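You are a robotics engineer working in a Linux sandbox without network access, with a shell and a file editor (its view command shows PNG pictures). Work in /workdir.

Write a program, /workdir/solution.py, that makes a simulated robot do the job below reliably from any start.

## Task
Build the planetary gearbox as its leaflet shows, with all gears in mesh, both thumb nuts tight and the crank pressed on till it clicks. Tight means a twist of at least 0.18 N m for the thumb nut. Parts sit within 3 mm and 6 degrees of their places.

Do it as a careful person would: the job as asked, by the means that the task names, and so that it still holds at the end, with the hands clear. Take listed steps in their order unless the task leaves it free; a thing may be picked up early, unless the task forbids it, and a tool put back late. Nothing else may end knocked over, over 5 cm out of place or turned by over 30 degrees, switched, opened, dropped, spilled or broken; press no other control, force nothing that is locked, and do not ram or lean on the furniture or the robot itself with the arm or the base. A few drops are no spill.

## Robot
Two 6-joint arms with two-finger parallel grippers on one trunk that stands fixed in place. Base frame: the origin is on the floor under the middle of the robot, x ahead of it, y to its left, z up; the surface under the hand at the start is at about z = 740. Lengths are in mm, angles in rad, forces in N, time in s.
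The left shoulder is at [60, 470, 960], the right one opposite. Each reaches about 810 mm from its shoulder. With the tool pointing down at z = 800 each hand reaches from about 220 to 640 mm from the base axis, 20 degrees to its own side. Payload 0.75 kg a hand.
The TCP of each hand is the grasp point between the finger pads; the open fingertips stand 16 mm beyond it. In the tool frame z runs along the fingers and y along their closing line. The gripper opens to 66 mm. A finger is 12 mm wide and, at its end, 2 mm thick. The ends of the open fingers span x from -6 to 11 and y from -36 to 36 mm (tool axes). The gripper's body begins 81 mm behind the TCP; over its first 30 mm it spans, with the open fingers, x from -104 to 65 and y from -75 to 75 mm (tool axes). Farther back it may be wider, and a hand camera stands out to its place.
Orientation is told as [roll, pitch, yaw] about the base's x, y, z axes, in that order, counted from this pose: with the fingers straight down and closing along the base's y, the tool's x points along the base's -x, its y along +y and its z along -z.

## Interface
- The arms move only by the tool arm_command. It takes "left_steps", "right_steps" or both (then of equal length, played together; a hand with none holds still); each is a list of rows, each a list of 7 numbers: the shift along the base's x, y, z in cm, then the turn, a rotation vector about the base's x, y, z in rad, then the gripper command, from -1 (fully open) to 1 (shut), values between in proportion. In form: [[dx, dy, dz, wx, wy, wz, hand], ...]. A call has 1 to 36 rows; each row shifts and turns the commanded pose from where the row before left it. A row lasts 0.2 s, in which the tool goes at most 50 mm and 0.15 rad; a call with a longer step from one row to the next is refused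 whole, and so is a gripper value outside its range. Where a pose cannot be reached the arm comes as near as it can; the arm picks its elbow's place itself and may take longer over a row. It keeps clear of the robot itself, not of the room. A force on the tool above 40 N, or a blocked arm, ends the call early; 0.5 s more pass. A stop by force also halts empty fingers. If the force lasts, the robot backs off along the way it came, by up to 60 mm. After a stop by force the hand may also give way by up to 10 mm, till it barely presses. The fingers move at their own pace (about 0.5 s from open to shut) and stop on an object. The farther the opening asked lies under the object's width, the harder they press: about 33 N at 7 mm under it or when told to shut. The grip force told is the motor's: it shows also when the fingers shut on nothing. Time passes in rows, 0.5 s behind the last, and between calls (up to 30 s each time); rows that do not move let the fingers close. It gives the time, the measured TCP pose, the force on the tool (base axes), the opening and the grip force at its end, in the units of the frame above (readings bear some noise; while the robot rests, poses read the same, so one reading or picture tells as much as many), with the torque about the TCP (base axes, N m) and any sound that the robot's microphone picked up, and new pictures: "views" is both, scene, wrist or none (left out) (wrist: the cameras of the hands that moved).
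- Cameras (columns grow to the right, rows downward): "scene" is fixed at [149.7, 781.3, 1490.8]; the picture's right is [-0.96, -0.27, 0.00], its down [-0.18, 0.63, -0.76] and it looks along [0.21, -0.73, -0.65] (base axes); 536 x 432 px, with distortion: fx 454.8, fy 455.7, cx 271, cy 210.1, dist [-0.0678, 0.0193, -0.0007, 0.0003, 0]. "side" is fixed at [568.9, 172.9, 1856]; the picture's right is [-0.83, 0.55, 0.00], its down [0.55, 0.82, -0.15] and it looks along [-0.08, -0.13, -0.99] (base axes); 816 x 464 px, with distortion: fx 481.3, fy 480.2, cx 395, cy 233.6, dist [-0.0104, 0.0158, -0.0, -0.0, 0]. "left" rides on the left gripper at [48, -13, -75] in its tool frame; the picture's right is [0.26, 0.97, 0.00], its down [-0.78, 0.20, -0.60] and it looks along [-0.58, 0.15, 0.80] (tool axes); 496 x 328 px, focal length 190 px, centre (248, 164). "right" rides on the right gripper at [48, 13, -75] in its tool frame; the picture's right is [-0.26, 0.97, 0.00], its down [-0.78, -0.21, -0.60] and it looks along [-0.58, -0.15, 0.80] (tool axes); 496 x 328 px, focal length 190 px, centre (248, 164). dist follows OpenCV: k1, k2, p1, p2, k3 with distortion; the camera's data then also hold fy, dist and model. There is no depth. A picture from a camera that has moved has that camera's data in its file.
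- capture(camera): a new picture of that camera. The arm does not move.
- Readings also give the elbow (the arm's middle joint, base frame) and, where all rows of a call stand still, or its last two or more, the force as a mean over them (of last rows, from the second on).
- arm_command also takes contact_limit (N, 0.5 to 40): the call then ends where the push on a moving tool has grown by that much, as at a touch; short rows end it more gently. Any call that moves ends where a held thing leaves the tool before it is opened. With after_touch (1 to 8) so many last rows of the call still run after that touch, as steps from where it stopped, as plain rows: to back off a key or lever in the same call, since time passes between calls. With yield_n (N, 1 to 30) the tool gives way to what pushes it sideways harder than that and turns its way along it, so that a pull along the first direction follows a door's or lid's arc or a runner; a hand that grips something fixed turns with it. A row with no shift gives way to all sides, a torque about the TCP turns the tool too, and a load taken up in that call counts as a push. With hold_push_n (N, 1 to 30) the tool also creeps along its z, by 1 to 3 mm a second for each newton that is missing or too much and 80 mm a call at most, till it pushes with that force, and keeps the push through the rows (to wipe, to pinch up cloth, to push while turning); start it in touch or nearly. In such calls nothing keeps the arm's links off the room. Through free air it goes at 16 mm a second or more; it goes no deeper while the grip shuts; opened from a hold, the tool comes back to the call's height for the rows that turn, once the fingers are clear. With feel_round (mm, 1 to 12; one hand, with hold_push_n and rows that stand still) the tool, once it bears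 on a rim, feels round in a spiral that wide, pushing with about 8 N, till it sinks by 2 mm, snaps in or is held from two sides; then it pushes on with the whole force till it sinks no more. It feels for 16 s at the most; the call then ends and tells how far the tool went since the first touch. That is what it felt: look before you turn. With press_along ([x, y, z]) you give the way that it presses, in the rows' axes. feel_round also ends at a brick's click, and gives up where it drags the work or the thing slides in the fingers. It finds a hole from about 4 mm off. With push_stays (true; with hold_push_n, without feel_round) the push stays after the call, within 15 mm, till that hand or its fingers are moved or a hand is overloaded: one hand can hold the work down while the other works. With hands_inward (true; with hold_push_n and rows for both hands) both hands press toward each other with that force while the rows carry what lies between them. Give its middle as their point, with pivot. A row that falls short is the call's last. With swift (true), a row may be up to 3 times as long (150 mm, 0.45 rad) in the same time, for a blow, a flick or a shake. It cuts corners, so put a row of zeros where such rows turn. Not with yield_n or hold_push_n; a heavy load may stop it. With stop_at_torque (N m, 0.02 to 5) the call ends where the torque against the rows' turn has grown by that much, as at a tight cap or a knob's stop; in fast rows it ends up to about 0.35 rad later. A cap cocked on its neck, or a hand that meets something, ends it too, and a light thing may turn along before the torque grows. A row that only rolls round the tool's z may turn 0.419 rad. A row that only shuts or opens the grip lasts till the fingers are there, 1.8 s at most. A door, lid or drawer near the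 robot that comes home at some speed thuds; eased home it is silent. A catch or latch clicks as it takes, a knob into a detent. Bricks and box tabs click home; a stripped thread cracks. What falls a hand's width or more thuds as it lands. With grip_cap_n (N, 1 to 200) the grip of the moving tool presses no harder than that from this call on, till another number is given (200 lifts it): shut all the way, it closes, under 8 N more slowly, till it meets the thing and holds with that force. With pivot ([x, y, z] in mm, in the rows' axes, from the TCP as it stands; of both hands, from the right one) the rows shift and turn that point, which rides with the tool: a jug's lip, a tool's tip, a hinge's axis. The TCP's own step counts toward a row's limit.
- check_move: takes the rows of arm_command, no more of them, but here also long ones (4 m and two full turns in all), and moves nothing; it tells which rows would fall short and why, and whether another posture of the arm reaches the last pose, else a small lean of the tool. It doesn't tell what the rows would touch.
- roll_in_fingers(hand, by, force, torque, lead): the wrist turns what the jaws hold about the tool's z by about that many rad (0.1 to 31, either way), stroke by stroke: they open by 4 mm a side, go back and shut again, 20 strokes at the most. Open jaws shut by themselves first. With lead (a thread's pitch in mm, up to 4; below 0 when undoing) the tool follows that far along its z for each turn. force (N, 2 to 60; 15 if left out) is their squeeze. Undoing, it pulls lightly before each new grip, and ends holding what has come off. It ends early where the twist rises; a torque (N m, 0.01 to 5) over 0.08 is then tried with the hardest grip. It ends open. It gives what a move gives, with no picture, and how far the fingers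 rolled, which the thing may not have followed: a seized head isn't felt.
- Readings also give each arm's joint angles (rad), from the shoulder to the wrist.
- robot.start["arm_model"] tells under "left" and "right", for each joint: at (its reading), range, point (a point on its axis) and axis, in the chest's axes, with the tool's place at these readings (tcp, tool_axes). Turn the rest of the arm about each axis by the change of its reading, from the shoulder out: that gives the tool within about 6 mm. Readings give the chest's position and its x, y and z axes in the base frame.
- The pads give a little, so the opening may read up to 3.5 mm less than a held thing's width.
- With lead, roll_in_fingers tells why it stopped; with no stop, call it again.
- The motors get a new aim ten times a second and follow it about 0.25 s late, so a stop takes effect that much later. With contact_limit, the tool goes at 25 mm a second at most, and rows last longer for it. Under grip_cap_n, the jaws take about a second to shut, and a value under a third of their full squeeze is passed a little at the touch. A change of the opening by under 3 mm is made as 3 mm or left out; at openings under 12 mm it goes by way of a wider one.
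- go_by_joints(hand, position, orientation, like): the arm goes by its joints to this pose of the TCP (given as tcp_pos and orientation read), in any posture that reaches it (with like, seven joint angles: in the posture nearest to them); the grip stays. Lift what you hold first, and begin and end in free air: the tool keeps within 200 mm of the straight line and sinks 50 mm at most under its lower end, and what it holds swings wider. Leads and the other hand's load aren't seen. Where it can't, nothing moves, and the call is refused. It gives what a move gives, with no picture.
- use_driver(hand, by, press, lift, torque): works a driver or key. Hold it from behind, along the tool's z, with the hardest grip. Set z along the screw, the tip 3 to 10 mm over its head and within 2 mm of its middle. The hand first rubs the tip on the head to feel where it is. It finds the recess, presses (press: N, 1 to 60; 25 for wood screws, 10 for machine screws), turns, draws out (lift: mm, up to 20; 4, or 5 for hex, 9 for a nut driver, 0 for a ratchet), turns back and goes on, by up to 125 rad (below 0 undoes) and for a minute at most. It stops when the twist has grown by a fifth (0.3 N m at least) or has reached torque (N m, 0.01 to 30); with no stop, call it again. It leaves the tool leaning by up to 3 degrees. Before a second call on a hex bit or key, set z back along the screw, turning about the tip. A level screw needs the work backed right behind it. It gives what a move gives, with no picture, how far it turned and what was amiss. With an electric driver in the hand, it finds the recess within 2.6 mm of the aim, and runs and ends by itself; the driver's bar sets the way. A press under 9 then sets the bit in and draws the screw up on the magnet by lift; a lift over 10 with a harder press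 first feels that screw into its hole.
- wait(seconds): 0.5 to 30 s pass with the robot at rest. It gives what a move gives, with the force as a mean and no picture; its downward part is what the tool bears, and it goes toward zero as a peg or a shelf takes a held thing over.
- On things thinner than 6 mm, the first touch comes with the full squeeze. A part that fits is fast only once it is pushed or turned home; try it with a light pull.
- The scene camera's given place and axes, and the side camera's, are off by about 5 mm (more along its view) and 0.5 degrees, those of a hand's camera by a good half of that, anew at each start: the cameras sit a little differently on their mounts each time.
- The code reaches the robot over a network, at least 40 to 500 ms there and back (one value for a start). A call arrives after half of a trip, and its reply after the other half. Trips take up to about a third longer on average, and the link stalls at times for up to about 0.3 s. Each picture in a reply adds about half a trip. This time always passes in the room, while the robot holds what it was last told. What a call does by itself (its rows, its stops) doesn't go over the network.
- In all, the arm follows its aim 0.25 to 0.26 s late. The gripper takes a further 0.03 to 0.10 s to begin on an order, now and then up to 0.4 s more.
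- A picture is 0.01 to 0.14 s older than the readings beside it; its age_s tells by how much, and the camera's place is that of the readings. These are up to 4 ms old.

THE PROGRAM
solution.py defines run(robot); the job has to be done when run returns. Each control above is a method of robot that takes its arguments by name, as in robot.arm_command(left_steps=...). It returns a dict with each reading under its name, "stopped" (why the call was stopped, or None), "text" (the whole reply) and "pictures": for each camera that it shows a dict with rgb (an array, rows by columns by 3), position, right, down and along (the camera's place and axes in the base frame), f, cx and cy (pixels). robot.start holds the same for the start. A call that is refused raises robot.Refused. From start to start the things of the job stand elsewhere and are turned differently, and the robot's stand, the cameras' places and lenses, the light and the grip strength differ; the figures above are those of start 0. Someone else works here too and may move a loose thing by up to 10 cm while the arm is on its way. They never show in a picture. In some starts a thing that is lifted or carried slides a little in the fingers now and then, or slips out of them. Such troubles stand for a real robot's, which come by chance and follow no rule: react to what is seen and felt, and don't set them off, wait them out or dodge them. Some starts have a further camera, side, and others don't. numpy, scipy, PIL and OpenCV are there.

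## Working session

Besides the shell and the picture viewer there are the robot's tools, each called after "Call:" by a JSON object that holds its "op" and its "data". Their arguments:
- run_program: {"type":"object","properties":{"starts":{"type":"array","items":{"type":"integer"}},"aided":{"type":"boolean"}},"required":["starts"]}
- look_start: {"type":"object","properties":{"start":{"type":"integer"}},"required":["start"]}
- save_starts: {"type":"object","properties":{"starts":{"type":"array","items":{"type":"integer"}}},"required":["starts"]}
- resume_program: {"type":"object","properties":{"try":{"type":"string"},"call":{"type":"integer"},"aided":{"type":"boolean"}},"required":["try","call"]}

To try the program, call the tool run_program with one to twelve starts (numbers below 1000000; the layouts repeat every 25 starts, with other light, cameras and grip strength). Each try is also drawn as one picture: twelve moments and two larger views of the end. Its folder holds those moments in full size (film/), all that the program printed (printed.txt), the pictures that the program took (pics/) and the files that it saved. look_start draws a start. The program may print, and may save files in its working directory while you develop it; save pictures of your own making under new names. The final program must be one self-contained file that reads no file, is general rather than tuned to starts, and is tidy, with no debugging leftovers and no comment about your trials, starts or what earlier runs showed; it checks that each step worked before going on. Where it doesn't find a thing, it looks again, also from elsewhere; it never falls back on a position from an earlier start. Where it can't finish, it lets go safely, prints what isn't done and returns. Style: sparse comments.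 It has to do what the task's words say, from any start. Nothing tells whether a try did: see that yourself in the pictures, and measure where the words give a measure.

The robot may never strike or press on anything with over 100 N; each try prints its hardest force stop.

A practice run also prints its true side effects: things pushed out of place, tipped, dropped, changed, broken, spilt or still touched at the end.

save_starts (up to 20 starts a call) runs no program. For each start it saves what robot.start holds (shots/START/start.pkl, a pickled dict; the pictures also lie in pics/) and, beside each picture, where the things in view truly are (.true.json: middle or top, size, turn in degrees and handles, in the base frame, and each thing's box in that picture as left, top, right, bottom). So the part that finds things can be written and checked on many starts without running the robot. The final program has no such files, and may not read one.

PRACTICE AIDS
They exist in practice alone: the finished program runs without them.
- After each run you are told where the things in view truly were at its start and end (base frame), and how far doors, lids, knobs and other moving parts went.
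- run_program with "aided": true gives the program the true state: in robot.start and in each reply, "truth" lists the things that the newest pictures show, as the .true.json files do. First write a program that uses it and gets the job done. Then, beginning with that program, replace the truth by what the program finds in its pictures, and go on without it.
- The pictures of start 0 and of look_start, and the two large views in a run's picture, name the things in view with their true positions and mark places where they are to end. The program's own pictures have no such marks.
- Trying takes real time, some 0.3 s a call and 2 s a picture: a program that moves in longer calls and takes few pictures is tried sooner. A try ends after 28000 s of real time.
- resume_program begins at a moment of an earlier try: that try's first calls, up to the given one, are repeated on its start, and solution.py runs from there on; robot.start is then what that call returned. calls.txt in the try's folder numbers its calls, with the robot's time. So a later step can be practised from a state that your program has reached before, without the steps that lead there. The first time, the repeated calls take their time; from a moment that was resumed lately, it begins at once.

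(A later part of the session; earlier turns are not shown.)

```bash
cd /workdir; cat src/e_arm.py
```

```text
# ---------------------------------------------------------------- the hand

OPEN, TIP = 66.0, 16.0
SEEN_AT = np.array([0.0, -0.48, 1.0])


def prism(profile, y0, y1):
    return np.array([[x, y, z] for y in (y0, y1) for x, z in profile], float)


# Convex blocks in the tool's axes; a finger's y counts from its pad.
FINGER = [np.vstack([prism([(-2.5, 16), (8, 16)], 0, 1.6), prism([(-21.5, -40), (19.5, -40)], 5.3, 25)]),
          prism([(19, -39), (25, -47), (27.6, -52), (27.6, -57), (24, -60.5), (19, -61), (-24, -61), (-21.5, -40)], 6, 25),
          prism([(20, -60), (22, -78), (-24, -78), (-24, -60)], 6, 26)]
BODY = [prism([(-40, -79), (40, -79), (40, -150), (-40, -150)], -76, 76),
        prism([(-104, -81), (-40, -81), (-40, -150), (-110, -150)], -28, 28),
        prism([(38, -70), (66, -78), (70, -130), (38, -130)], -36, 36)]
OUTLINE = np.vstack([(block + [0, OPEN / 2, 0]) * [1, side, 1] for block in FINGER for side in (-1, 1)]
                    + [np.linspace(a, b, 6) for block in BODY for a, b in itertools.combinations(block, 2)])
# The front and the top of the robot's deck, with the margin that the robot keeps from it.
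DECK = np.array([161.0, 882.0])
FINGER_PLANES, BODY_PLANES = ([np.unique(ConvexHull(b).equations.round(4), axis=0) for b in part] for part in (FINGER, BODY))


def hand_gap(T, width, points, enough=15.0):
    """How far the points stay from the hand with its tool at T."""
    P = apply(inv(T), points)
    P[:, 1] = np.abs(P[:, 1])
    beside = P[(P[:, 1] < width / 2 + 26 + enough) & (np.abs(P[:, 0]) < 28 + enough) & (P[:, 2] < TIP + enough)] - [0, width / 2, 0]
    behind = P[P[:, 2] < enough - 70]
    low = apply(T, np.vstack(BODY))[:, 2].min() - TABLE - 10
    return min(low, *((Q @ planes[:, :3].T + planes[:, 3]).max(1).min(initial=enough)
                      for Q, blocks in ((beside, FINGER_PLANES), (behind, BODY_PLANES)) for planes in blocks))


class FingerLines:
    """The long straight edges of the open fingers, as the hand's camera sees them."""
    paint = "black"

    def __init__(self, width):
        rows = []
        for a, b, out in (([8.95, 3.07, 12], [15.5, 16.69, -20], 1), ([-4.07, 0.6, 11], [-18.15, 4.34, -30], -1)):
            for side in (-1, 1):
                P = (np.linspace(a, b, 32) + [0, width / 2, 0]) * [1, side, 1]
                rows.append(np.c_[P, np.tile(np.r_[unit(P[-1] - P[0]), out, 0.5 * out * side, 0], (32, 1))])
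        self.rows = np.vstack(rows)

    def outline(self, eye):
        return self.rows[:, :3], self.rows[:, 3:6], self.rows[:, 6:], np.ones(len(self.rows), bool)


# ---------------------------------------------------------------- the arms

class Trouble(Exception):
    pass


class Arm:
    """One arm. Poses are true ones as far as its calibration knows; q are joint readings."""
    LOW = np.array([-2.9, -1.7, 0.4, -2.9, 0.16, -2.98])
    HIGH = np.array([2.9, 1.21, 2.95, 2.9, 2.12, 2.98])
    PLAY = np.array([5.5, 12.5, 5, 2, 2, 4.5]) * 1e-3
    STIFFNESS = np.array([150, 200, 170, 100, 150, 10])
    # Doubts of the calibration: joint zeros, the shoulder's place, the hand's seat.
    DOUBT = np.r_[np.full(6, 2.5 * DEG), np.full(3, 3.0), np.full(3, 1.5), np.full(3, 0.4 * DEG)]

    def __init__(self, robot, name):
        self.robot, self.name = robot, name
        self.side = -1 if name == "left" else 1
        self.shoulder = np.array([60.0, -470.0 * self.side, 960.0])
        self.errors = np.zeros(len(self.DOUBT))
        self.grip, self.clicked = -1.0, False
        # The held part, its grasp, its pose in the tool's frame as last seen and as gripped, and where it lay.
        self.held = self.grasp = self.carried = self.gripped = self.taken_from = None
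        self.take(robot.start)
        self.mount = self.told_mount = inv(self.reading) @ Picture(robot.start["pictures"][name]).read
        self.forget_aim()

    def take(self, reply):
        turn = Rotation.from_euler("xyz", reply[self.name + "_orientation"]).as_matrix()
        self.reading = pose(reply[self.name + "_tcp_pos"], turn @ DOWN)
        self.q = self.joints(self.reading)
        self.width = reply[self.name + "_gripper_width"]
        self.force = np.array(reply[self.name + "_ft_force"])
        self.twist = -np.dot(reply[self.name + "_ft_torque"], self.reading[:3, 2])
        self.clicked |= any(sound in str(reply.get("heard")) for sound in ("snap", "click"))
        self.reply = reply

    @staticmethod
    def lifted(q):
        """The aim that leaves the joints at q under the arm's own weight."""
        upper, fore = 60 * np.cos(q[1]) + 300 * np.sin(q[1]), 300 * np.sin(q[1] + q[2])
        return q - 1e-3 * np.array([0, 0.065 * (upper + fore) - 9, 0.04 * fore - 4, 0, 0, 0])

    def forget_aim(self, lost=False):
        """After a stop the robot aims at where the arm is, or else the aim is lost till the next free move.
        The lag is each joint's, falling and rising."""
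        self.aim, self.lag, self.lost = self.lifted(self.q), np.array([self.PLAY, -self.PLAY]), lost

    def forward(self, q):
        R = rot_z(self.side * q[0]) @ rot_y(q[1])
        p = self.shoulder + R @ [60, 0, 300]
        R = R @ rot_y(q[2])
        wrist = p + 300 * R[:, 2]
        R = R @ rot_z(self.side * q[3]) @ rot_y(q[4]) @ rot_z(self.side * q[5])
        return pose(wrist + 200 * R[:, 2], R)

    def joints(self, T):
        w = T[:3, 3] - 200 * T[:3, 2] - self.shoulder
        upper, crook = np.hypot(60, 300), np.arctan2(60, 300)
        bend = np.arccos(np.clip((w @ w - upper ** 2 - 300 ** 2) / (600 * upper), -1, 1))
        lift = np.arctan2(norm(w[:2]), w[2]) - np.arctan2(300 * np.sin(bend), upper + 300 * np.cos(bend))
        M = (rot_z(heading(w)) @ rot_y(lift + bend)).T @ T[:3, :3]
        return np.array([self.side * heading(w), lift - crook, bend + crook, self.side * heading(M[:, 2]),
                         np.arccos(np.clip(M[2, 2], -1, 1)), self.side * np.arctan2(M[2, 1], -M[2, 0])])

    def tool_at(self, q, errors=None):
        e = self.errors if errors is None else errors
        return nudged(shifted(self.forward(q + e[:6]), e[6:9]), e[9:15])

    @property
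    def tool(self):
        return self.tool_at(self.q)

    def solve(self, T):
        e = self.errors
        return self.joints(shifted(T, -e[6:9]) @ inv(nudged(np.eye(4), e[9:15]))) - e[:6]

    def room(self, T):
        """How far the joints stay from their ends at T, in rad, or the hand from the deck; below zero it is out of reach."""
        q = self.solve(T)
        return min((q - self.LOW).min(), (self.HIGH - q).min(), self.deck_gap(q) / 250 if T[0, 3] < 340 else np.inf)

    def deck_gap(self, q):
        return (apply(self.forward(q), OUTLINE)[:, ::2] - DECK).max(1).min() - 6

    def too_far(self, T):
        q = self.solve(T)
        return q[1] > self.HIGH[1] or q[2] < self.LOW[2] or q[4] > self.HIGH[4]

    def straight(self, q0, q1, shares):
        p0, p1 = self.forward(q0)[:3, 3], self.forward(q1)[:3, 3]
        return [self.joints(pose(p0 + s * (p1 - p0), self.forward(q0 + s * (q1 - q0))[:3, :3])) for s in shares]

    def path(self, poses, pace):
        """Joint readings row by row, straight from pose to pose and eased at both ends."""
        rows, q0 = [], self.q
        for T in poses:
            q1 = self.solve(T)
            move = offset(self.forward(q0), self.forward(q1))
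            n = int(max(norm(move[:3]) / pace, norm(move[3:]) / 0.11, abs(q1[5] - q0[5]) / 0.11)) + 1
            steps = np.r_[0.4, np.ones(n - 1), 0.7, 0.3] if n > 1 else np.ones(1)
            rows += self.straight(q0, q1, np.cumsum(steps) / steps.sum())
            q0 = q1
        return rows

    def go(self, *poses, pace=32.0, free=True, **options):
        """Moves through the poses, aiming beyond each joint's friction. Tells why it stopped, if it did."""
        aims, last, way = [], self.q, np.zeros(6)
        for q in self.path(poses, pace):
            moves = np.abs(q - last) > 4e-4
            way = np.where(moves, np.sign(q - last), way)
            last = np.where(moves, q, last)
            aims.append(self.lifted(q) - self.lag.mean(0) + way * (self.lag[0] - self.lag[1]) / 2)
        before = self.q
        stopped = self.play(aims, **options)
        if free and not stopped:
            self.learn(way, np.abs(self.q - before).max() > 0.05)
        return stopped

    def learn(self, way, far):
        if far:
            self.lag = 0.4 * self.lag + 0.6 * np.array([self.PLAY, -self.PLAY])
        seen = self.lifted(self.q) - self.aim
        miss = seen - np.select([way < 0, way > 0], self.lag, np.clip(seen, *self.lag[::-1]))
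        if self.lost or norm(offset(self.forward(self.q), self.forward(self.q - miss))[:3]) > 25:
            self.aim, self.lost = self.aim + miss, far
            return
        self.lag = self.lag + miss * (0.3 if far else np.where([way < 0, way > 0], 0.45, 0.2)) * (way != 0)
        middle = self.lag.mean(0)
        play = np.clip((self.lag[0] - self.lag[1]) / 2, 0.4 * self.PLAY, 1.8 * self.PLAY)
        # A lasting lag is a drift of the robot's aim from the sum of the rows, unless the base weighs on the hand.
        drift = middle * (0 if self.held and self.held.name == "base" else 0.4)
        self.aim, self.lag = self.aim + drift, np.array([middle + play, middle - play]) - drift

    def play(self, aims, still=1, **options):
        rows, A = [], self.forward(self.aim)
        for q in aims:
            B = self.forward(q)
            shift, turn = B[:3, 3] - A[:3, 3], rotvec(B[:3, :3] @ A[:3, :3].T)
            n = int(max(norm(shift) / 48, norm(turn) / 0.145)) + 1
            rows += [[*(shift / n / 10), *(turn / n), self.grip]] * n
            A = B
        rows += [[0, 0, 0, 0, 0, 0, self.grip]] * still
        for k in range(0, len(rows), 36):
            self.take(self.robot.arm_command(**{self.name + "_steps": rows[k:k + 36]}, **options))
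            short = next((why for key, why in self.reply.items() if "out of reach" in key), None)
            if self.reply["stopped"] or short:
                self.forget_aim(lost=bool(short))
                return self.reply["stopped"] or short
        self.aim = aims[-1] if aims else self.aim
        return None

    def roll(self, angle, pace=0.144, **options):
        """Turns the tool about its z by the last joint alone."""
        n = int(abs(angle) / pace) + 1
        return self.play([self.aim + np.eye(6)[5] * self.side * angle * k / n for k in range(1, n + 1)], **options)

    def rolled(self, T, angle):
        """T turned about its z till the last joint stands at that angle."""
        return T @ pose(R=rot_z(angle - self.side * self.solve(T)[5]))

    def rest(self, T=None, push=0.0):
        """Aims so that the arm would rest at T, or where it is, pushing straight down with that force."""
        q = self.q if T is None else self.solve(T)
        lever = np.array([self.forward(q + step)[2, 3] for step in 1e-3 * np.eye(6)]) - self.forward(q)[2, 3]
        return self.play([self.lifted(q) - self.lag.mean(0) - push * lever / self.STIFFNESS], still=2)

    def miss(self, T):
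        return T[:3, 3] - self.tool[:3, 3]

    def descend(self, T, across=0.6, height=1.2, tries=7):
        """Comes down to T again and again till it is met, so that the joints bear the way they will go on."""
        for _ in range(tries):
            miss = self.miss(T)
            if norm(miss[:2]) < across and abs(miss[2]) < height and norm(offset(self.tool, T)[3:]) < 0.02:
                break
            stopped = self.go(shifted(T, 9 * UP), T, pace=5)
            if stopped:
                raise Trouble(f"the {self.name} hand was stopped: {stopped}")

    def set_opening(self, width):
        self.grip = float(np.clip(1 - 2 * width / OPEN, -1, 1))

    def open_to(self, width, **options):
        self.set_opening(width)
        return self.play([], still=3, **options)

    def look(self):
        return self.view(self.robot.capture(camera=self.name)["pictures"][self.name])

    def view(self, shot):
        """A picture of the hand's camera, with its place and with the fingers masked."""
        pic = Picture(shot)
        pic.arm, pic.q = self, self.joints(pic.read @ inv(self.told_mount))
        hidden = np.zeros(pic.free.shape, np.uint8)
        for side in (-1, 1):
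            for block, margin in zip(FINGER, (4, 9, 12)):
                uv = pic.project(apply(inv(self.mount), (block + [0, self.width / 2, 0]) * [1, side, 1]))
                hull = cv2.convexHull(np.clip(uv, -3000, 3000).round().astype(np.int32))
                cv2.fillConvexPoly(hidden, hull, 1)
                cv2.polylines(hidden, [hull], True, 1, margin)
        pic.free = 1 - hidden.astype(np.float32)
        v, u = np.nonzero(pic.free[::4, ::4])
        eye = pic.eye
        rays = pic.rays(4 * np.c_[u, v]) @ eye[:3, :3].T
        x = eye[0, 3] + rays[:, 0] * (eye[2, 3] - TABLE) / np.maximum(-rays[:, 2], 1e-3)
        near = (x > 250) & (x < 660)
        if near.sum() > 400:
            pic.balance(pic.raw[4 * v[near], 4 * u[near]])
        return pic

    def eye(self, q, errors=None):
        return self.tool_at(q, errors) @ self.mount

    def find_mount(self, shots):
        """Where the camera sits, from how the open fingers show in its pictures."""
        lines, told = [(FingerLines(self.width), np.eye(4))], inv(self.told_mount)
        spread, found = [3, 3, 3, 0.001, 0.001, 0.001], []
        for shot in shots:
            pic = Picture(shot)
            fits = [fit_pose(pic, lines, nudged(told, [x, y, 0, 0, 0, 0]), spread, reaches=(10, 5, 2), prior=told)
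                    for x, y in ((0, 0), (4, 0), (-4, 0), (0, 4), (0, -4))]
            best = max(fits, key=lambda fit: fit.score)
            if best.score > 0.55:
                found.append(offset(told, best.T))
        if found:
            self.mount = inv(nudged(told, np.median(found, 0)))

    def viewpoint(self, point, distance, turn=0.0, lean=0.0):
        """A tool pose within reach that shows the point clear of the fingers, or None."""
        out = heading(point - self.shoulder)
        for tilt in np.arange(lean, 56 * DEG, 5 * DEG):
            R = rot_z(out) @ rot_y(-tilt) @ rot_z(turn - out) @ DOWN
            T = pose(point - R @ apply(self.mount, distance * unit(SEEN_AT)), R)
            if self.room(T) > 0.05:
                return T
        return None
```

```bash
cd /workdir; cat src/f_find.py
```

```text
# ---------------------------------------------------------------- finding things

AREA = np.array([[200.0, -700.0], [840.0, 620.0]])
GRID = 2.5
LEAFLET_HALF = 212.0


def top_view(pic, image, height, box):
    """The image laid on a level plane, with x down the rows, and where that is valid."""
    x, y = (np.arange(a, b, GRID) for a, b in box.T)
    P = np.dstack([*np.meshgrid(x, y, indexing="ij"), np.full((len(x), len(y)), TABLE + height)])
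    eye = pic.eye
    Q = apply(inv(eye), P)
    uv = pic.project(Q)
    steep = eye[2, 3] - P[..., 2] > 0.5 * norm(Q, axis=2)
    valid = (steep & (Q[..., 2] > 20) & pic.inside(uv)) * (sample(pic.free, uv) > 0.9)
    return sample(image, uv), valid.astype(np.float32)


def correlate(image, kernel):
    return cv2.filter2D(image, -1, kernel.astype(np.float32), borderType=cv2.BORDER_CONSTANT)


def mean_under(image, valid, kernel, least):
    seen = correlate(valid, kernel)
    return np.where(seen > least * kernel.sum(), correlate(image * valid, kernel) / np.maximum(seen, 1e-3), np.nan)


def grid_round(radius, yaw):
    steps = np.arange(-int(radius / GRID), int(radius / GRID) + 1) * GRID
    return np.dstack([*np.meshgrid(steps, steps, indexing="ij"), np.zeros((len(steps),) * 2)]) @ rot_z(yaw)


@functools.lru_cache(None)
def stencil(name, rest, yaw):
    """Masks of a part from above, and of the table round it."""
    shape = SHAPES[name]
    flat = grid_round(norm(np.maximum(-shape.low, shape.high)[:2]) + 22, yaw)
    inside = np.any([shape.holds(apply(inv(RESTS[name][rest]), flat + z * UP)) for z in range(2, 30, 2)], 0)
    away = cv2.distanceTransform((~inside).astype(np.uint8), cv2.DIST_L2, 3) * GRID
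    return inside, (away > 7) & (away < 16)


def window(mask, pad):
    i, j = np.nonzero(mask)
    return np.s_[max(i.min() - pad, 0):i.max() + pad, max(j.min() - pad, 0):j.max() + pad]


def plate_scores(pic, box):
    """How well the picture's edges follow the base plate's outline, for each yaw."""
    grey, valid = top_view(pic, pic.rgb.mean(2), 5, box)
    valid = cv2.erode(valid, np.ones((3, 3)))
    if valid.any():
        part = window(valid, 15)
        dy, dx = cv2.split(slopes(cv2.GaussianBlur(grey[part], (0, 0), 0.7)))
        edge = ((dx + 1j * dy) ** 2 / (dx ** 2 + dy ** 2 + 0.012 ** 2)) * valid[part]
        for yaw in np.arange(0, PI, 7.5 * DEG):
            x, y, _ = np.abs(grid_round(100, yaw)).transpose(2, 0, 1)
            ends, sides = (np.abs(x - 78) < 5) & (y < 52), (np.abs(y - 55) < 5) & (x < 75)
            along = correlate((edge * np.exp(-2j * yaw)).real.astype(np.float32), 1.0 * ends - sides)
            yield part, 0, yaw, 1.8 * along / (ends | sides).sum()


def stencil_scores(pic, name, box):
    """How well the picture's paint fills the part's outline with bare table round it."""
    layers = np.dstack([pic.paint(SHAPES[name].paint or "metal"), pic.paint("table")])
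    layers, valid = top_view(pic, layers, min(0.6 * SHAPES[name].high[2], 14), box)
    solid = cv2.erode(layers[..., 0] * valid, np.ones((3, 3))) > 0.6
    if solid.sum() > 8:
        part = window(solid, len(stencil(name, 0, 0.0)[0]) // 2)
        paint, table = cv2.split(layers[part])
        yaws = np.arange(0, PERIOD[name], 12 * DEG) if PERIOD[name] > 1 else [0.0]
        for rest, yaw in itertools.product(range(len(RESTS[name])), yaws):
            inside, outside = stencil(name, rest, yaw)
            clutter = mean_under(paint + 0.6 * (1 - table), valid[part], outside, 0.35)
            yield part, rest, yaw, mean_under(paint, valid[part], inside, 0.55) - clutter


def candidates(pic, name, box):
    """Rough footings at which the picture may show such a part."""
    best = np.zeros((*np.ceil((box[1] - box[0]) / GRID).astype(int), 3))
    for part, rest, yaw, score in plate_scores(pic, box) if name == "base" else stencil_scores(pic, name, box):
        better = score > best[part][..., 0]
        best[part][better] = np.c_[score[better], np.tile([rest, yaw], (better.sum(), 1))]
    clear = int(max(SHAPES[name].high[0], 22) / GRID)
    for _ in range(9 if name in METAL else COUNT[name] + 2):
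        i, j = np.unravel_index(best[..., 0].argmax(), best.shape[:2])
        score, rest, yaw = best[i, j]
        if score < 0.45:
            break
        yield flat_pose(*(box[0] + GRID * np.array([i, j])), yaw=yaw), int(rest), score
        best[max(i - clear, 0):i + clear + 1, max(j - clear, 0):j + clear + 1, 0] = 0


class Sighting:
    """A part on the table in one picture; the fit is that of its footing, a level frame."""

    def __init__(self, pic, name, rest, fit):
        self.arm, self.q, self.name, self.rest, self.fit = pic.arm, pic.q, name, rest, fit
        self.weight = max(fit.score - (0.5 if name == "bearing" else 0.3), 0) * fit.share * min(1.0, 250 / norm(fit.T[:3, 3]))

    @property
    def T(self):
        return self.arm.eye(self.q) @ self.fit.T

    @property
    def spot(self):
        """Where the line of sight meets the table."""
        eye, p = self.arm.eye(self.q)[:3, 3], self.T[:3, 3]
        return (eye + (p - eye) * (eye[2] - TABLE) / (eye[2] - p[2]))[:2]


def sight(pic, name, footing, rest, doubt, reaches=(7, 4, 2), screens=()):
    """The best fit of a part near that footing; doubt is that of its height, in mm."""
    parts, back = [(SHAPES[name], RESTS[name][rest])], inv(pic.eye)
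    spread = [20, 20, doubt, doubt * 0.006, doubt * 0.006, 0.3]
    starts = [flat_pose(0, 0, 0, a) for a in ((0, -0.17, 0.17) if PERIOD[name] == PI / 6 else (0,))]
    if name == "bearing":
        starts += [pose(polar(3, a)) for a in np.arange(4) * PI / 2]
    screens = [(shape, back @ T) for shape, T in screens]
    fits = [fit_pose(pic, parts, back @ footing @ start, spread, screens, reaches, back @ on_table(footing) @ start) for start in starts]
    return Sighting(pic, name, rest, max(fits, key=lambda fit: fit.score))


def detect(pic, names, doubt, near=None, within=320.0):
    centre = pic.eye[:2, 3] if near is None else near[:2]
    box = np.clip([centre - within, centre + within], *AREA)
    for name in names:
        for footing, rest, rough in candidates(pic, name, box):
            seen = sight(pic, name, footing, rest, doubt)
            if name == "sun" and 0.25 < seen.fit.score < 0.58:
                beside = [sight(pic, name, shifted(footing, polar(11, a)), rest, doubt) for a in np.arange(6) * PI / 3]
                seen = max([seen] + beside, key=lambda s: s.fit.score)
            seen.weight *= min(rough, 0.8) / 0.8
            if seen.weight > 0.03:
                yield seen


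def gather(sightings, gate):
    """Groups sightings by part, the best supported group first."""
    groups = []
    for seen in sorted(sightings, key=lambda s: -s.weight):
        spot = seen.spot
        for group, centre in groups:
            if group[0].name == seen.name and norm(spot - centre) < gate:
                group.append(seen)
                break
        else:
            groups.append(([seen], spot))
    return sorted((group for group, _ in groups), key=lambda group: -sum(s.weight for s in group))


def detect_metal(pics, names):
    """Bare metal shows poorly, so each likely place is tried for each part in all pictures that look at it."""
    groups = gather([seen for pic in pics for seen in detect(pic, names, 3)], 14)
    places = []
    for group in groups:
        if len(places) < 7 and all(norm(group[0].spot - T[:2, 3]) > 8 for T in places):
            places.append(on_table(group[0].T))
    for pic, T, name in itertools.product(pics, places, names):
        Q = apply(inv(pic.eye), T[:3, 3])
        if Q[2] > 20 and norm(Q) < 400 and pic.inside(pic.project(Q)):
            seen = sight(pic, name, T, 0, 3)
            if seen.weight > 0.03:
                yield seen


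def choose(groups, wanted):
    """The best groups, so many of each name, that don't stand in one another. Painted parts go first."""
    chosen = []
    for group in sorted(groups, key=lambda g: g[0].name in METAL):
        name, T = group[0].name, group[0].T
        if sum(g[0].name == name for g in chosen) < wanted.get(name, 0) and not any(overlap(name, T, g[0].name, g[0].T) for g in chosen):
            chosen.append(group)
    return chosen


def overlap(name, T, other, U):
    def covers(name, T, point):
        p = apply(inv(T), point)[:2]
        return ((p > SHAPES[name].low[:2] - 8) & (p < SHAPES[name].high[:2] + 8)).all()
    return covers(name, T, U[:3, 3]) or covers(other, U, T[:3, 3])


def calibrate(arms, groups, rounds=4):
    """Finds the arms' errors from groups of sightings of parts that stood still. Gives their footings."""
    m = len(Arm.DOUBT)
    places = np.array([[*g[0].spot, yaw_of(g[0].T)] for g in groups])
    for k in range(rounds):
        size = m * len(arms) + places.size
        H = np.diag(np.r_[np.tile(Arm.DOUBT, len(arms)), np.tile([100, 100, 1.0], len(groups))] ** -2.0)
        b = -H @ np.r_[np.concatenate([arm.errors for arm in arms]), np.zeros(places.size)]
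        for i, group in enumerate(groups):
            for seen in (s for s in group if s.rest == group[0].rest):
                arm, T = seen.arm, seen.T
                twist = wrap(yaw_of(T) - places[i, 2], PERIOD[seen.name] or 1e-9)
                r = offset(flat_pose(*places[i, :2], yaw=yaw_of(T) - twist), T)
                J = np.zeros((6, size))
                first = m * arms.index(arm)
                for j, step in enumerate(np.diag(Arm.DOUBT * 1e-3)):
                    J[:, first + j] = offset(T, arm.eye(seen.q, arm.errors + step) @ seen.fit.T) / step[j]
                first = m * len(arms) + 3 * i
                J[:3, first:first + 2], J[5, first + 2] = -T[:2, :3].T, -1
                local = np.r_[np.full(3, 0.6 + 0.004 * norm(seen.fit.T[:3, 3])), np.full(3, 0.4 * DEG)]
                W = np.linalg.inv(np.linalg.inv(seen.fit.info * 40 / seen.fit.count + 1e-6 * np.eye(6)) + np.diag(local ** 2))
                W /= 1 + (r @ W @ r) / (12 * 4 ** max(rounds - 2 - k, 0))
                H += J.T @ W @ J
                b -= J.T @ W @ r
        step = np.linalg.solve(H, b)
        for a, arm in enumerate(arms):
            arm.errors = arm.errors + step[m * a:m * a + m]
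        places += step[m * len(arms):].reshape(-1, 3)
    return [flat_pose(x, y, yaw=yaw) for x, y, yaw in places]


def mosaic(pics, paint, box):
    views = [top_view(pic, pic.paint(paint), 0, box) for pic in pics]
    return sum(image * valid for image, valid in views) / np.maximum(sum(valid for _, valid in views), 1)


def find_edge(pics):
    """The x of the table's near edge."""
    box = np.array([[200.0, -260.0], [360.0, 260.0]])
    bare = np.percentile(mosaic(pics, "table", box), 60, axis=1)
    return box[0, 0] + GRID * np.flatnonzero(np.r_[True, bare < 0.5 * bare.max()])[-1]


def find_leaflet(pics):
    """The middle of the leaflet's lower edge, with x pointing behind it, or None."""
    paper = mosaic(pics, "paper", AREA)[int(350 / GRID):]
    best = 0.25, None
    for yaw in np.arange(-40, 41, 2) * DEG:
        x, y, _ = grid_round(LEAFLET_HALF + 35, yaw).transpose(2, 0, 1)
        on = (x > 0) & (x < 22) & (np.abs(y) < LEAFLET_HALF)
        off = (x > -25) & (x < 10) & (np.abs(y) < LEAFLET_HALF + 25) & ~on
        score = correlate(paper, on / on.sum() - off / off.sum())
        i, j = np.unravel_index(score.argmax(), score.shape)
        if score[i, j] > best[0]:
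            best = score[i, j], flat_pose(*(AREA[0] + [350, 0] + GRID * np.array([i, j])), yaw=yaw)
    return best[1]
```

```bash
cd /workdir; cat src/g_bench.py
```

```text
# ---------------------------------------------------------------- the bench

LEANS = (0, 12, -12, 22, -22, 29, -29, 35, -35, 40, -40, 44, -44, -48)


class Part:
    """A part with its pose T. Once it is built in, seat is its pose on the base."""

    def __init__(self, name, footing, rest=0):
        self.name, self.shape, self.seat, self.done = name, SHAPES[name], None, name == "base"
        self.lay(footing, rest)

    def lay(self, footing, rest):
        self.T, self.rest = footing @ RESTS[self.name][rest], rest

    @property
    def footing(self):
        return self.T @ inv(RESTS[self.name][self.rest])

    @property
    def middle(self):
        return apply(self.T, (self.shape.low + self.shape.high) / 2)

    @property
    def points(self):
        return apply(self.T, self.shape.skin)

    def hide_in(self, pic):
        """Masks the part in the picture; the base's plate, post and studs one by one."""
        x, _, z = self.shape.skin.T
        piece = np.where(z > 11, (x / STUD_X).round(), 2) * (self.name == "base")
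        for k in np.unique(piece):
            pic.hide(self.points[piece == k])


def holds(name, rest):
    """Where the fingertips can take a part: their middle, the closing direction and the width."""
    if name == "ring":
        return [(polar(48.6, a) + 5 * UP, a, 11.5) for a in np.arange(5, 360, 10) * DEG if abs(np.sin(a)) > 0.7]
    if name in CARRIERS:
        back, height = (23.7, 4) if name == "green" else (17.1, 9.5)
        return [(polar((37.3 - back) / 2, a) + height * UP, a, 37.3 + back) for a in np.arange(3) * 2 * PI / 3]
    if name == "bridge":
        return [(np.array([x, 0, 1.5]), PI / 2, 36.0) for x in (0, -20, 20)]
    if name == "crank" and rest:
        side = RESTS[name][rest][1, 2]
        return [(np.array([15.1, 5 * side, 3]), 0.0, 54.0), (np.array([0, 6 * side, 4]), PI / 2, 12.0)]
    if name == "crank":
        return [(np.array([0, 0, 3.5]), PI / 2, 24.0)]
    height, width = dict(base=(40, 10), bearing=(1.5, 24), planet=(7, 33), sun=(16.5, 18), nut=(4, 25))[name]
    return [(height * UP, a, width) for a in np.arange(15, 180, 30 if name == "planet" else 15) * DEG]


def spare_holds(name):
    """Holds that are only good for moving a part on the table: a carrier's pins."""
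    pins = PINS if name in CARRIERS else ()
    return [(pin + (SHAPES[name].high[2] - 10) * UP, a, 10.0) for pin in pins for a in np.arange(0, 180, 20) * DEG]


class Grasp:
    """A way to hold a part; T is the tool's pose in the part's frame."""

    def __init__(self, arm, part, middle, closing, width, lean):
        rise = 4 * np.cos(lean) + 5.25 * abs(np.sin(lean))
        pads = pose(middle + rise * UP, rot_z(closing - PI / 2) @ DOWN @ rot_y(lean))
        self.T = inv(RESTS[part.name][part.rest]) @ pads @ pose([0 if part.name == "nut" and not lean else -2.6, 0, 4 - TIP])
        self.arm, self.width, self.lean, self.cost = arm, width, lean, 0.0
        self.opening = min(width + 14, OPEN)


class Bench:
    """What is on the table, and how to look at it, pick it up and put it down."""

    def __init__(self, robot):
        self.robot = robot
        self.arms = [Arm(robot, name) for name in ("left", "right")]
        self.parts, self.groups, self.leaflet = [], [], np.zeros((0, 3))
        self.active, self.put_area, self.sweeps = None, None, 0
        # The part that was last taken to the gearbox, its grasp, its seat and the tool's pose on the base.
        self.latest = None
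        # Where a close look didn't show the part that was sought: its name and place.
        self.empty_spots = []

    def named(self, name):
        return [part for part in self.parts if part.name == name]

    @property
    def base(self):
        bases = self.named("base")
        if not bases:
            raise Trouble("the base wasn't found")
        return bases[0]

    def built(self, name=None):
        return [part for part in self.parts if part.seat is not None and name in (None, part.name)]

    def loose(self, name=None):
        return [part for part in self.parts if part.seat is None and part.name != "base" and name in (None, part.name)]

    def obstacles(self, near, without=(), within=190.0):
        points = np.vstack([self.leaflet] + [part.points for part in self.parts if part not in without])
        return points[norm(points[:, :2] - near[:2], axis=1) < within]

    def screens(self, near, without=()):
        return [(p.shape, p.T) for p in self.parts if p not in without and norm(p.middle - near) < 130]

    # ------------------------------------------------ getting about

    def use(self, arm):
        """Only one arm works at a time; the other waits at its side."""
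        if self.active not in (None, arm):
            self.park(self.active)
        self.active = arm

    def park(self, arm):
        self.travel(arm, pose([300, -450 * arm.side, 940], DOWN))

    def aloft(self, arm, T, height):
        T = shifted(T, UP * max(height - T[2, 3], 0))
        for _ in range(40):
            if not arm.too_far(T) and T[0, 3] < 610:
                break
            T = shifted(T, 6 * unit((arm.shoulder - T[:3, 3]) * [1, 1, 0]))
        return T

    def travel(self, arm, T, **options):
        """Goes to T over everything on the way."""
        a, b = arm.tool[:3, 3], T[:3, 3]
        hang, spread = TIP + 4, 60.0
        if arm.held:
            hang = max(hang, a[2] - apply(arm.tool @ arm.carried, arm.held.shape.skin)[:, 2].min())
            spread = max(spread, norm(apply(arm.carried, arm.held.shape.skin)[:, :2], axis=1).max())
        points = np.vstack([p.points for p in self.parts if p is not arm.held] + [[*a[:2], TABLE + 25]])
        along = np.clip((points - a)[:, :2] @ (b - a)[:2] / max(norm((b - a)[:2]) ** 2, 1), 0, 1)
        beside = norm((points - a - along[:, None] * (b - a))[:, :2], axis=1)
        height = points[beside < spread + 60, 2].max() + hang + 14
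        for _ in range(6):
            start, end = (arm.solve(self.aloft(arm, U, height)) for U in (arm.tool, T))
            way = [(q, arm.tool_at(q)) for q in arm.straight(start, end, np.linspace(0, 1, 14)[1:-1])]
            if all(arm.deck_gap(q) > 6 and hand_gap(U, OPEN, self.obstacles(U[:3, 3], [arm.held])) > 6 for q, U in way):
                break
            height += 15
        stopped = arm.go(self.aloft(arm, arm.tool, height), self.aloft(arm, T, height), T, **options)
        if stopped:
            raise Trouble(f"the {arm.name} arm was stopped on its way: {stopped}")

    # ------------------------------------------------ looking

    def scan(self, arm, points, distance=270.0):
        self.use(arm)
        arm.set_opening(OPEN)
        pics = []
        for k, point in enumerate(points):
            T = arm.viewpoint(point, distance, arm.side * (0.6 if k % 2 else 0.16), max(point[0] - 480, 0) * 0.002)
            if T is not None:
                self.travel(arm, T)
                pics.append(arm.look())
        return pics

    def sweep(self):
        pics, shift = [], (0, 45, -45)[self.sweeps % 3]
        self.sweeps += 1
        for arm in self.arms:
            rows = [(x, 410) for x in range(290, 700, 100)] + [(x, 90) for x in range(690, 200, -100)]
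            pics += self.scan(arm, [np.array([x - abs(shift) / 2, shift - arm.side * y - 20, TABLE]) for x, y in rows])
        return pics

    def survey(self):
        """Finds all parts, the leaflet and the usable table, and calibrates the arms on the parts."""
        for arm in self.arms:
            self.use(arm)
            arm.open_to(OPEN)
            self.park(arm)
            arm.find_mount([self.robot.start["pictures"][arm.name], arm.look().shot])
        pics = self.search(calibrated=False)
        ys = np.vstack([self.base.points] + [part.points for part in self.parts])[:, 1]
        self.put_area = np.array([[max(find_edge(pics), 245), ys.min() - 10], [640, ys.max() + 10]])
        sheet = find_leaflet(pics)
        ys = np.arange(-LEAFLET_HALF - 8, LEAFLET_HALF + 9, 8) if sheet is not None else np.arange(-400, 401, 8)
        face = [[0.55 * z - 3, y, z] for y in ys for z in np.arange(0, 270, 12)]
        self.leaflet = apply(flat_pose(680, 0) if sheet is None else sheet, face)

    def search(self, calibrated=True):
        """Looks all over the table for the parts that aren't built in, from new places while some are missing.
        Bare metal is sought last, with all else masked."""
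        built = self.built() if len(self.built()) > 1 else []
        done = [part for part in built if part.done]
        wanted = {name: n - sum(part.name == name for part in done) for name, n in COUNT.items()}
        plain, metal = ([name for name in wanted if wanted[name] and (name in METAL) == bare] for bare in (False, True))
        pics, sightings = [], []
        for empty in (self.empty_spots, self.empty_spots, []):
            new = self.sweep()
            if not pics and not calibrated:
                rough = [seen for pic in new for seen in detect(pic, plain, 10)]
                for gate in (35, 18):
                    calibrate(self.arms, choose(gather(rough, gate), wanted))
            pics += new
            known = built
            for names in (plain, metal):
                for pic, part in itertools.product(new, known):
                    part.hide_in(pic)
                sightings += detect_metal(new, metal) if names is metal else [seen for pic in new for seen in detect(pic, plain, 3)]
                likely = [s for s in sightings if all(s.name != name or norm(s.spot - spot) > 15 for name, spot in empty)]
                groups = choose(gather(likely, 14), wanted)
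                found = [Part(g[0].name, footing, g[0].rest) for g, footing in zip(groups, calibrate(self.arms, groups + self.groups))]
                known = [part for part in found if part.name not in METAL]
            if len(groups) == sum(wanted.values()):
                break
        self.parts = done + found
        self.groups += groups
        return pics

    def inspect(self, arm, part, doubt=2.0):
        """Looks for a loose part where it is thought to be, and notes where it is."""
        pic, screens = arm.look(), self.screens(part.middle, [part])
        doubt = 0.25 if part.name == "bearing" else doubt
        seen = max((sight(pic, part.name, part.footing, part.rest, doubt, reaches, screens) for reaches in ((3, 2), (8, 4, 2))),
                   key=lambda s: s.fit.score)
        if seen.fit.score < 0.42 or seen.fit.share < 0.3:
            return None
        part.lay(seen.T, seen.rest)
        return seen

    # ------------------------------------------------ picking and putting

    def reach_cost(self, arm, T, opening, others, rise=45.0, least=1.5):
        """How awkward it is to bring the hand down to T; infinite where it can't be done."""
        room = min(arm.room(T), arm.room(shifted(T, rise * UP)))
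        gap = min(hand_gap(T, opening, others), hand_gap(shifted(T, 45 * UP), OPEN, others)) if room > 0.02 else 0
        return 12 / (gap + 1.5 - least) + 0.1 / room + 0.3 * abs(arm.solve(T)[5]) if gap > least else np.inf

    def grasps(self, part, leans=(0,)):
        """The feasible grasps of a loose part, the best first."""
        others, own, found = self.obstacles(part.middle, [part]), part.points, []
        places = holds(part.name, part.rest) + (spare_holds(part.name) if leans == LEANS else [])
        for arm, (middle, closing, width), flip, lean in itertools.product(self.arms, places, (0, PI), leans):
            grasp = Grasp(arm, part, middle, closing + flip, width, lean * DEG)
            T = part.T @ grasp.T
            grasp.cost = self.reach_cost(arm, T, grasp.opening, others) + abs(lean) / 15 + 0.04 * norm(middle[:2])
            if grasp.cost < np.inf and hand_gap(T, grasp.opening, own) > 0.5:
                found.append(grasp)
        return sorted(found, key=lambda grasp: grasp.cost)

    def pick(self, part, grasp):
        """Closes the fingers on the part."""
        arm, planned = grasp.arm, part.T
        self.use(arm)
        arm.set_opening(OPEN)
        self.travel(arm, shifted(part.T @ grasp.T, 45 * UP))
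        seen = [self.inspect(arm, part)]
        self.empty_spots += [] if seen[0] else [(part.name, planned[:2, 3])]
        if not seen[0] or norm(offset(planned, part.T)[:3]) > 15:
            raise Trouble(f"the {part.name} isn't where it was")
        arm.set_opening(grasp.opening)
        for k, height in enumerate((16, 0, 0)):
            target = shifted(self.levelled(part, planned) @ grasp.T, height * UP)
            if k == 2 and norm(arm.miss(target)[:2]) < 1.8:
                break
            arm.descend(target, *((0.8, 1.0) if height == 0 else (1.2, 2.5)))
            seen.append(self.inspect(arm, part, 1.0))
        if part.name != "bearing":
            self.groups.append([s for s in seen if s])
        arm.taken_from = self.levelled(part, planned)
        self.close_on(part, grasp)
        arm.carried = arm.gripped = inv(arm.tool) @ arm.taken_from
        arm.carried[1, 3] = inv(grasp.T)[1, 3]

    def close_on(self, part, grasp):
        """Shuts the fingers, and once more a little higher if they catch something wider."""
        arm = grasp.arm
        arm.open_to(0)
        if arm.width > grasp.width + 5:
            arm.open_to(grasp.opening)
            arm.descend(shifted(arm.tool, 1.6 * UP), 0.8, 0.6)
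            arm.open_to(0)
        if abs(arm.width - grasp.width) > 5:
            self.let_go(arm, grasp.opening)
            raise Trouble(f"the {part.name} wasn't gripped")
        arm.held, arm.grasp = part, grasp

    def levelled(self, part, like):
        """The part's pose, lying flat and turned as much like the given pose as its symmetry allows."""
        footing, rest = part.footing, RESTS[part.name][part.rest]
        yaw = yaw_of(like @ inv(rest))
        yaw += wrap(yaw_of(footing) - yaw, PERIOD[part.name] or 1e-9)
        return flat_pose(*footing[:3, 3], yaw) @ rest

    def let_go(self, arm, opening, rise=45.0):
        """Opens the fingers, from higher up if they are hemmed in, and lifts the hand."""
        arm.rest()
        for _ in range(3):
            arm.open_to(opening)
            if arm.width > opening - 2.5:
                break
            arm.open_to(0)
            arm.go(shifted(arm.tool, 3.5 * UP), free=False)
        arm.held = None
        arm.go(self.aloft(arm, arm.tool, arm.tool[2, 3] + rise), pace=15)

    def check_hold(self, arm, pic):
        """Refits the held part in the fingers, where it may have slid or swung."""
        part, pads = arm.held, pose([2.6, 0, TIP - 4])
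        if arm.width < 3:
            arm.held = None
            raise Trouble(f"the {part.name} slipped out of the fingers")
        held, T = [(part.shape, inv(pads) @ arm.gripped)], inv(arm.mount) @ pads
        fit = fit_pose(pic, held, T, [1, 1, 1, 0.01, 0.01, 0.04], reaches=(5, 3, 2))
        slid = max((fit_pose(pic, held, nudged(T, [x, 0, z, 0, swing, 0]), [4, 1, 4, 0.02, 0.15, 0.05], prior=T)
                    for x, z, swing in ((0, 0, 0), (-3, 0, 0), (3, 0, 0), (0, 4, 0), (0, 0, 0.2), (0, 0, -0.2))), key=lambda f: f.score)
        if slid.score > max(fit.score + 0.1, 0.4):
            arm.carried = arm.gripped = arm.mount @ slid.T @ held[0][1]
        elif fit.score > 0.3:
            arm.carried = arm.mount @ fit.T @ held[0][1]
        if part.name == "ring":
            # Only an ear tells whether the ring has slid by a tooth.
            tooth = max((flat_pose(0, 0, 0, a * DEG) for a in (0, -10, 10)), key=lambda turn: fit_pose(
                pic, [(part.shape, turn)], inv(arm.mount) @ arm.carried, [0.2] * 3 + [0.002] * 3, reaches=(2,)).score + 0.01 * (turn[0, 0] == 1))
            arm.carried, arm.gripped = arm.carried @ tooth, arm.gripped @ tooth
        part.T = arm.tool @ arm.carried

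    def lower(self, arm, T):
        """Lowers the tool to T in short steps, and tells how far above it something stopped it."""
        while True:
            height = max(-arm.miss(T)[2] - 8, -2.5)
            arm.go(shifted(T, height * UP), pace=4, free=False)
            if height < -2 or -arm.miss(T)[2] > height + 4.5:
                return -arm.miss(T)[2]

    def put(self, arm, T):
        """Puts the held part down on the table, at the pose T unless it has slid in the fingers."""
        part, tool = arm.held, T @ arm.grasp.T
        self.travel(arm, shifted(tool, 25 * UP))
        arm.descend(shifted(tool, 25 * UP), 2, 2, tries=4)
        self.check_hold(arm, arm.look())
        lowest = min(apply(tool @ arm.carried, part.shape.skin)[:, 2].min(), apply(tool, [2.6, 0, TIP])[2])
        if self.lower(arm, shifted(tool, (TABLE - lowest) * UP)) > 12:
            raise Trouble(f"the {part.name} can't be put down there")
        part.T = arm.tool @ arm.carried
        self.let_go(arm, arm.grasp.opening)

    def spots(self, part, keep_out, rest, takers):
        """Footings at which the part would lie clear of everything and near one of these arms, and their costs."""
        free = np.zeros(((AREA[1] - AREA[0]) / GRID).astype(int), np.uint8)

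        def cell(P):
            return tuple(np.moveaxis(np.clip(((P[..., :2] - AREA[0]) / GRID).astype(int), 0, np.array(free.shape) - 1), -1, 0))
        (x0, x1), (y0, y1) = cell(self.put_area)
        free[x0:x1, y0:y1] = 1
        for P in [self.leaflet[self.leaflet[:, 2] < TABLE + 130], *keep_out] + [p.points for p in self.parts if p is not part]:
            cv2.fillConvexPoly(free, cv2.convexHull(np.int32(np.c_[cell(P)[::-1]])), 0)
        away = cv2.distanceTransform(free, cv2.DIST_L2, 3) * GRID
        outline = apply(RESTS[part.name][rest], part.shape.skin) * [1, 1, 0]
        outline = outline[np.unique((outline / 8).round(), axis=0, return_index=True)[1]]
        grid = np.array(list(itertools.product(*(np.arange(a, b, 15) for a, b in self.put_area.T))))
        far = np.min([norm(grid - arm.shoulder[:2], axis=1) for arm in takers], 0)
        effort = norm(grid - part.T[:2, 3], axis=1) / 300 + np.maximum(far - 530, 0) / 25
        found = []
        for yaw in yaw_of(part.footing) + np.arange(0, 360, 20) * DEG:
            clear = away[cell(grid[:, None] + (outline @ rot_z(yaw).T)[:, :2])].min(1)
            cost = effort + 40 / np.clip(clear, 1, 45) + 0.3 * abs(wrap(yaw - yaw_of(part.footing)))
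            found += [(cost[k], flat_pose(*grid[k], yaw=yaw)) for k in np.flatnonzero((clear > 14) & (far < 610))]
        found.sort(key=lambda pair: pair[0])
        return np.reshape([footing for _, footing in found], (-1, 4, 4)), [cost for cost, _ in found]

    def plan_move(self, part, grasps, serves, takers, keep_out=(), tips=()):
        """A grasp and a pose to put the part down in, if possible one that serves what comes next.
        With tips it is to stand up there, short of upright by one of these angles."""
        rest, plans = 0 if tips else part.rest, []
        footings, costs = self.spots(part, keep_out, rest, takers)
        for grasp in {(g.arm, g.lean): g for g in grasps[::-1]}.values():
            arm = grasp.arm
            for extra, way in [(5 * abs(tip), self.tipped(part, grasp, tip)) for tip in tips] or [(0, RESTS[part.name][rest])]:
                tools, taken = footings @ way @ grasp.T, []
                near = np.flatnonzero(norm(tools[:, :3, 3] - 200 * tools[:, :3, 2] - arm.shoulder, axis=1) < 600)
                for k in np.r_[near[:60], near[60::len(near) // 100 + 1]]:
                    T = tools[k]
                    if len(taken) < 4 and all(norm(T - U) > 25 for U in taken) and arm.room(T) > 0.02:
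                        cost = self.reach_cost(arm, T, grasp.opening, self.obstacles(T[:3, 3], [part]))
                        if cost < np.inf:
                            plans.append((grasp.cost + costs[k] + extra + cost, grasp, footings[k], footings[k] @ way))
                            taken.append(T)
        if not plans:
            raise Trouble(f"there is no way to move the {part.name}")
        plans.sort(key=lambda plan: plan[0])
        was = part.T, part.rest
        for _, grasp, footing, T in plans[:40] + plans[:1]:
            part.lay(footing, rest)
            if serves(part):
                break
        part.T, part.rest = was
        return grasp, T

    @staticmethod
    def tipped(part, grasp, tip):
        """The part's pose over its footing when it is tipped about its x and rests on an edge or a fingertip."""
        T = pose(R=rot([tip, 0, 0]))
        lowest = np.vstack([part.shape.skin, apply(grasp.T, [[-2.5, 0, TIP], [8, 0, TIP]])])
        return shifted(T, -UP * apply(T, lowest)[:, 2].min())

    def move_aside(self, part, serves, takers, keep_out=()):
        grasp, T = self.plan_move(part, self.grasps(part, LEANS), serves, takers, keep_out)
        self.pick(part, grasp)
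        self.put(grasp.arm, T)
        part.lay(on_table(part.footing), part.rest)
        self.inspect(grasp.arm, part)
```

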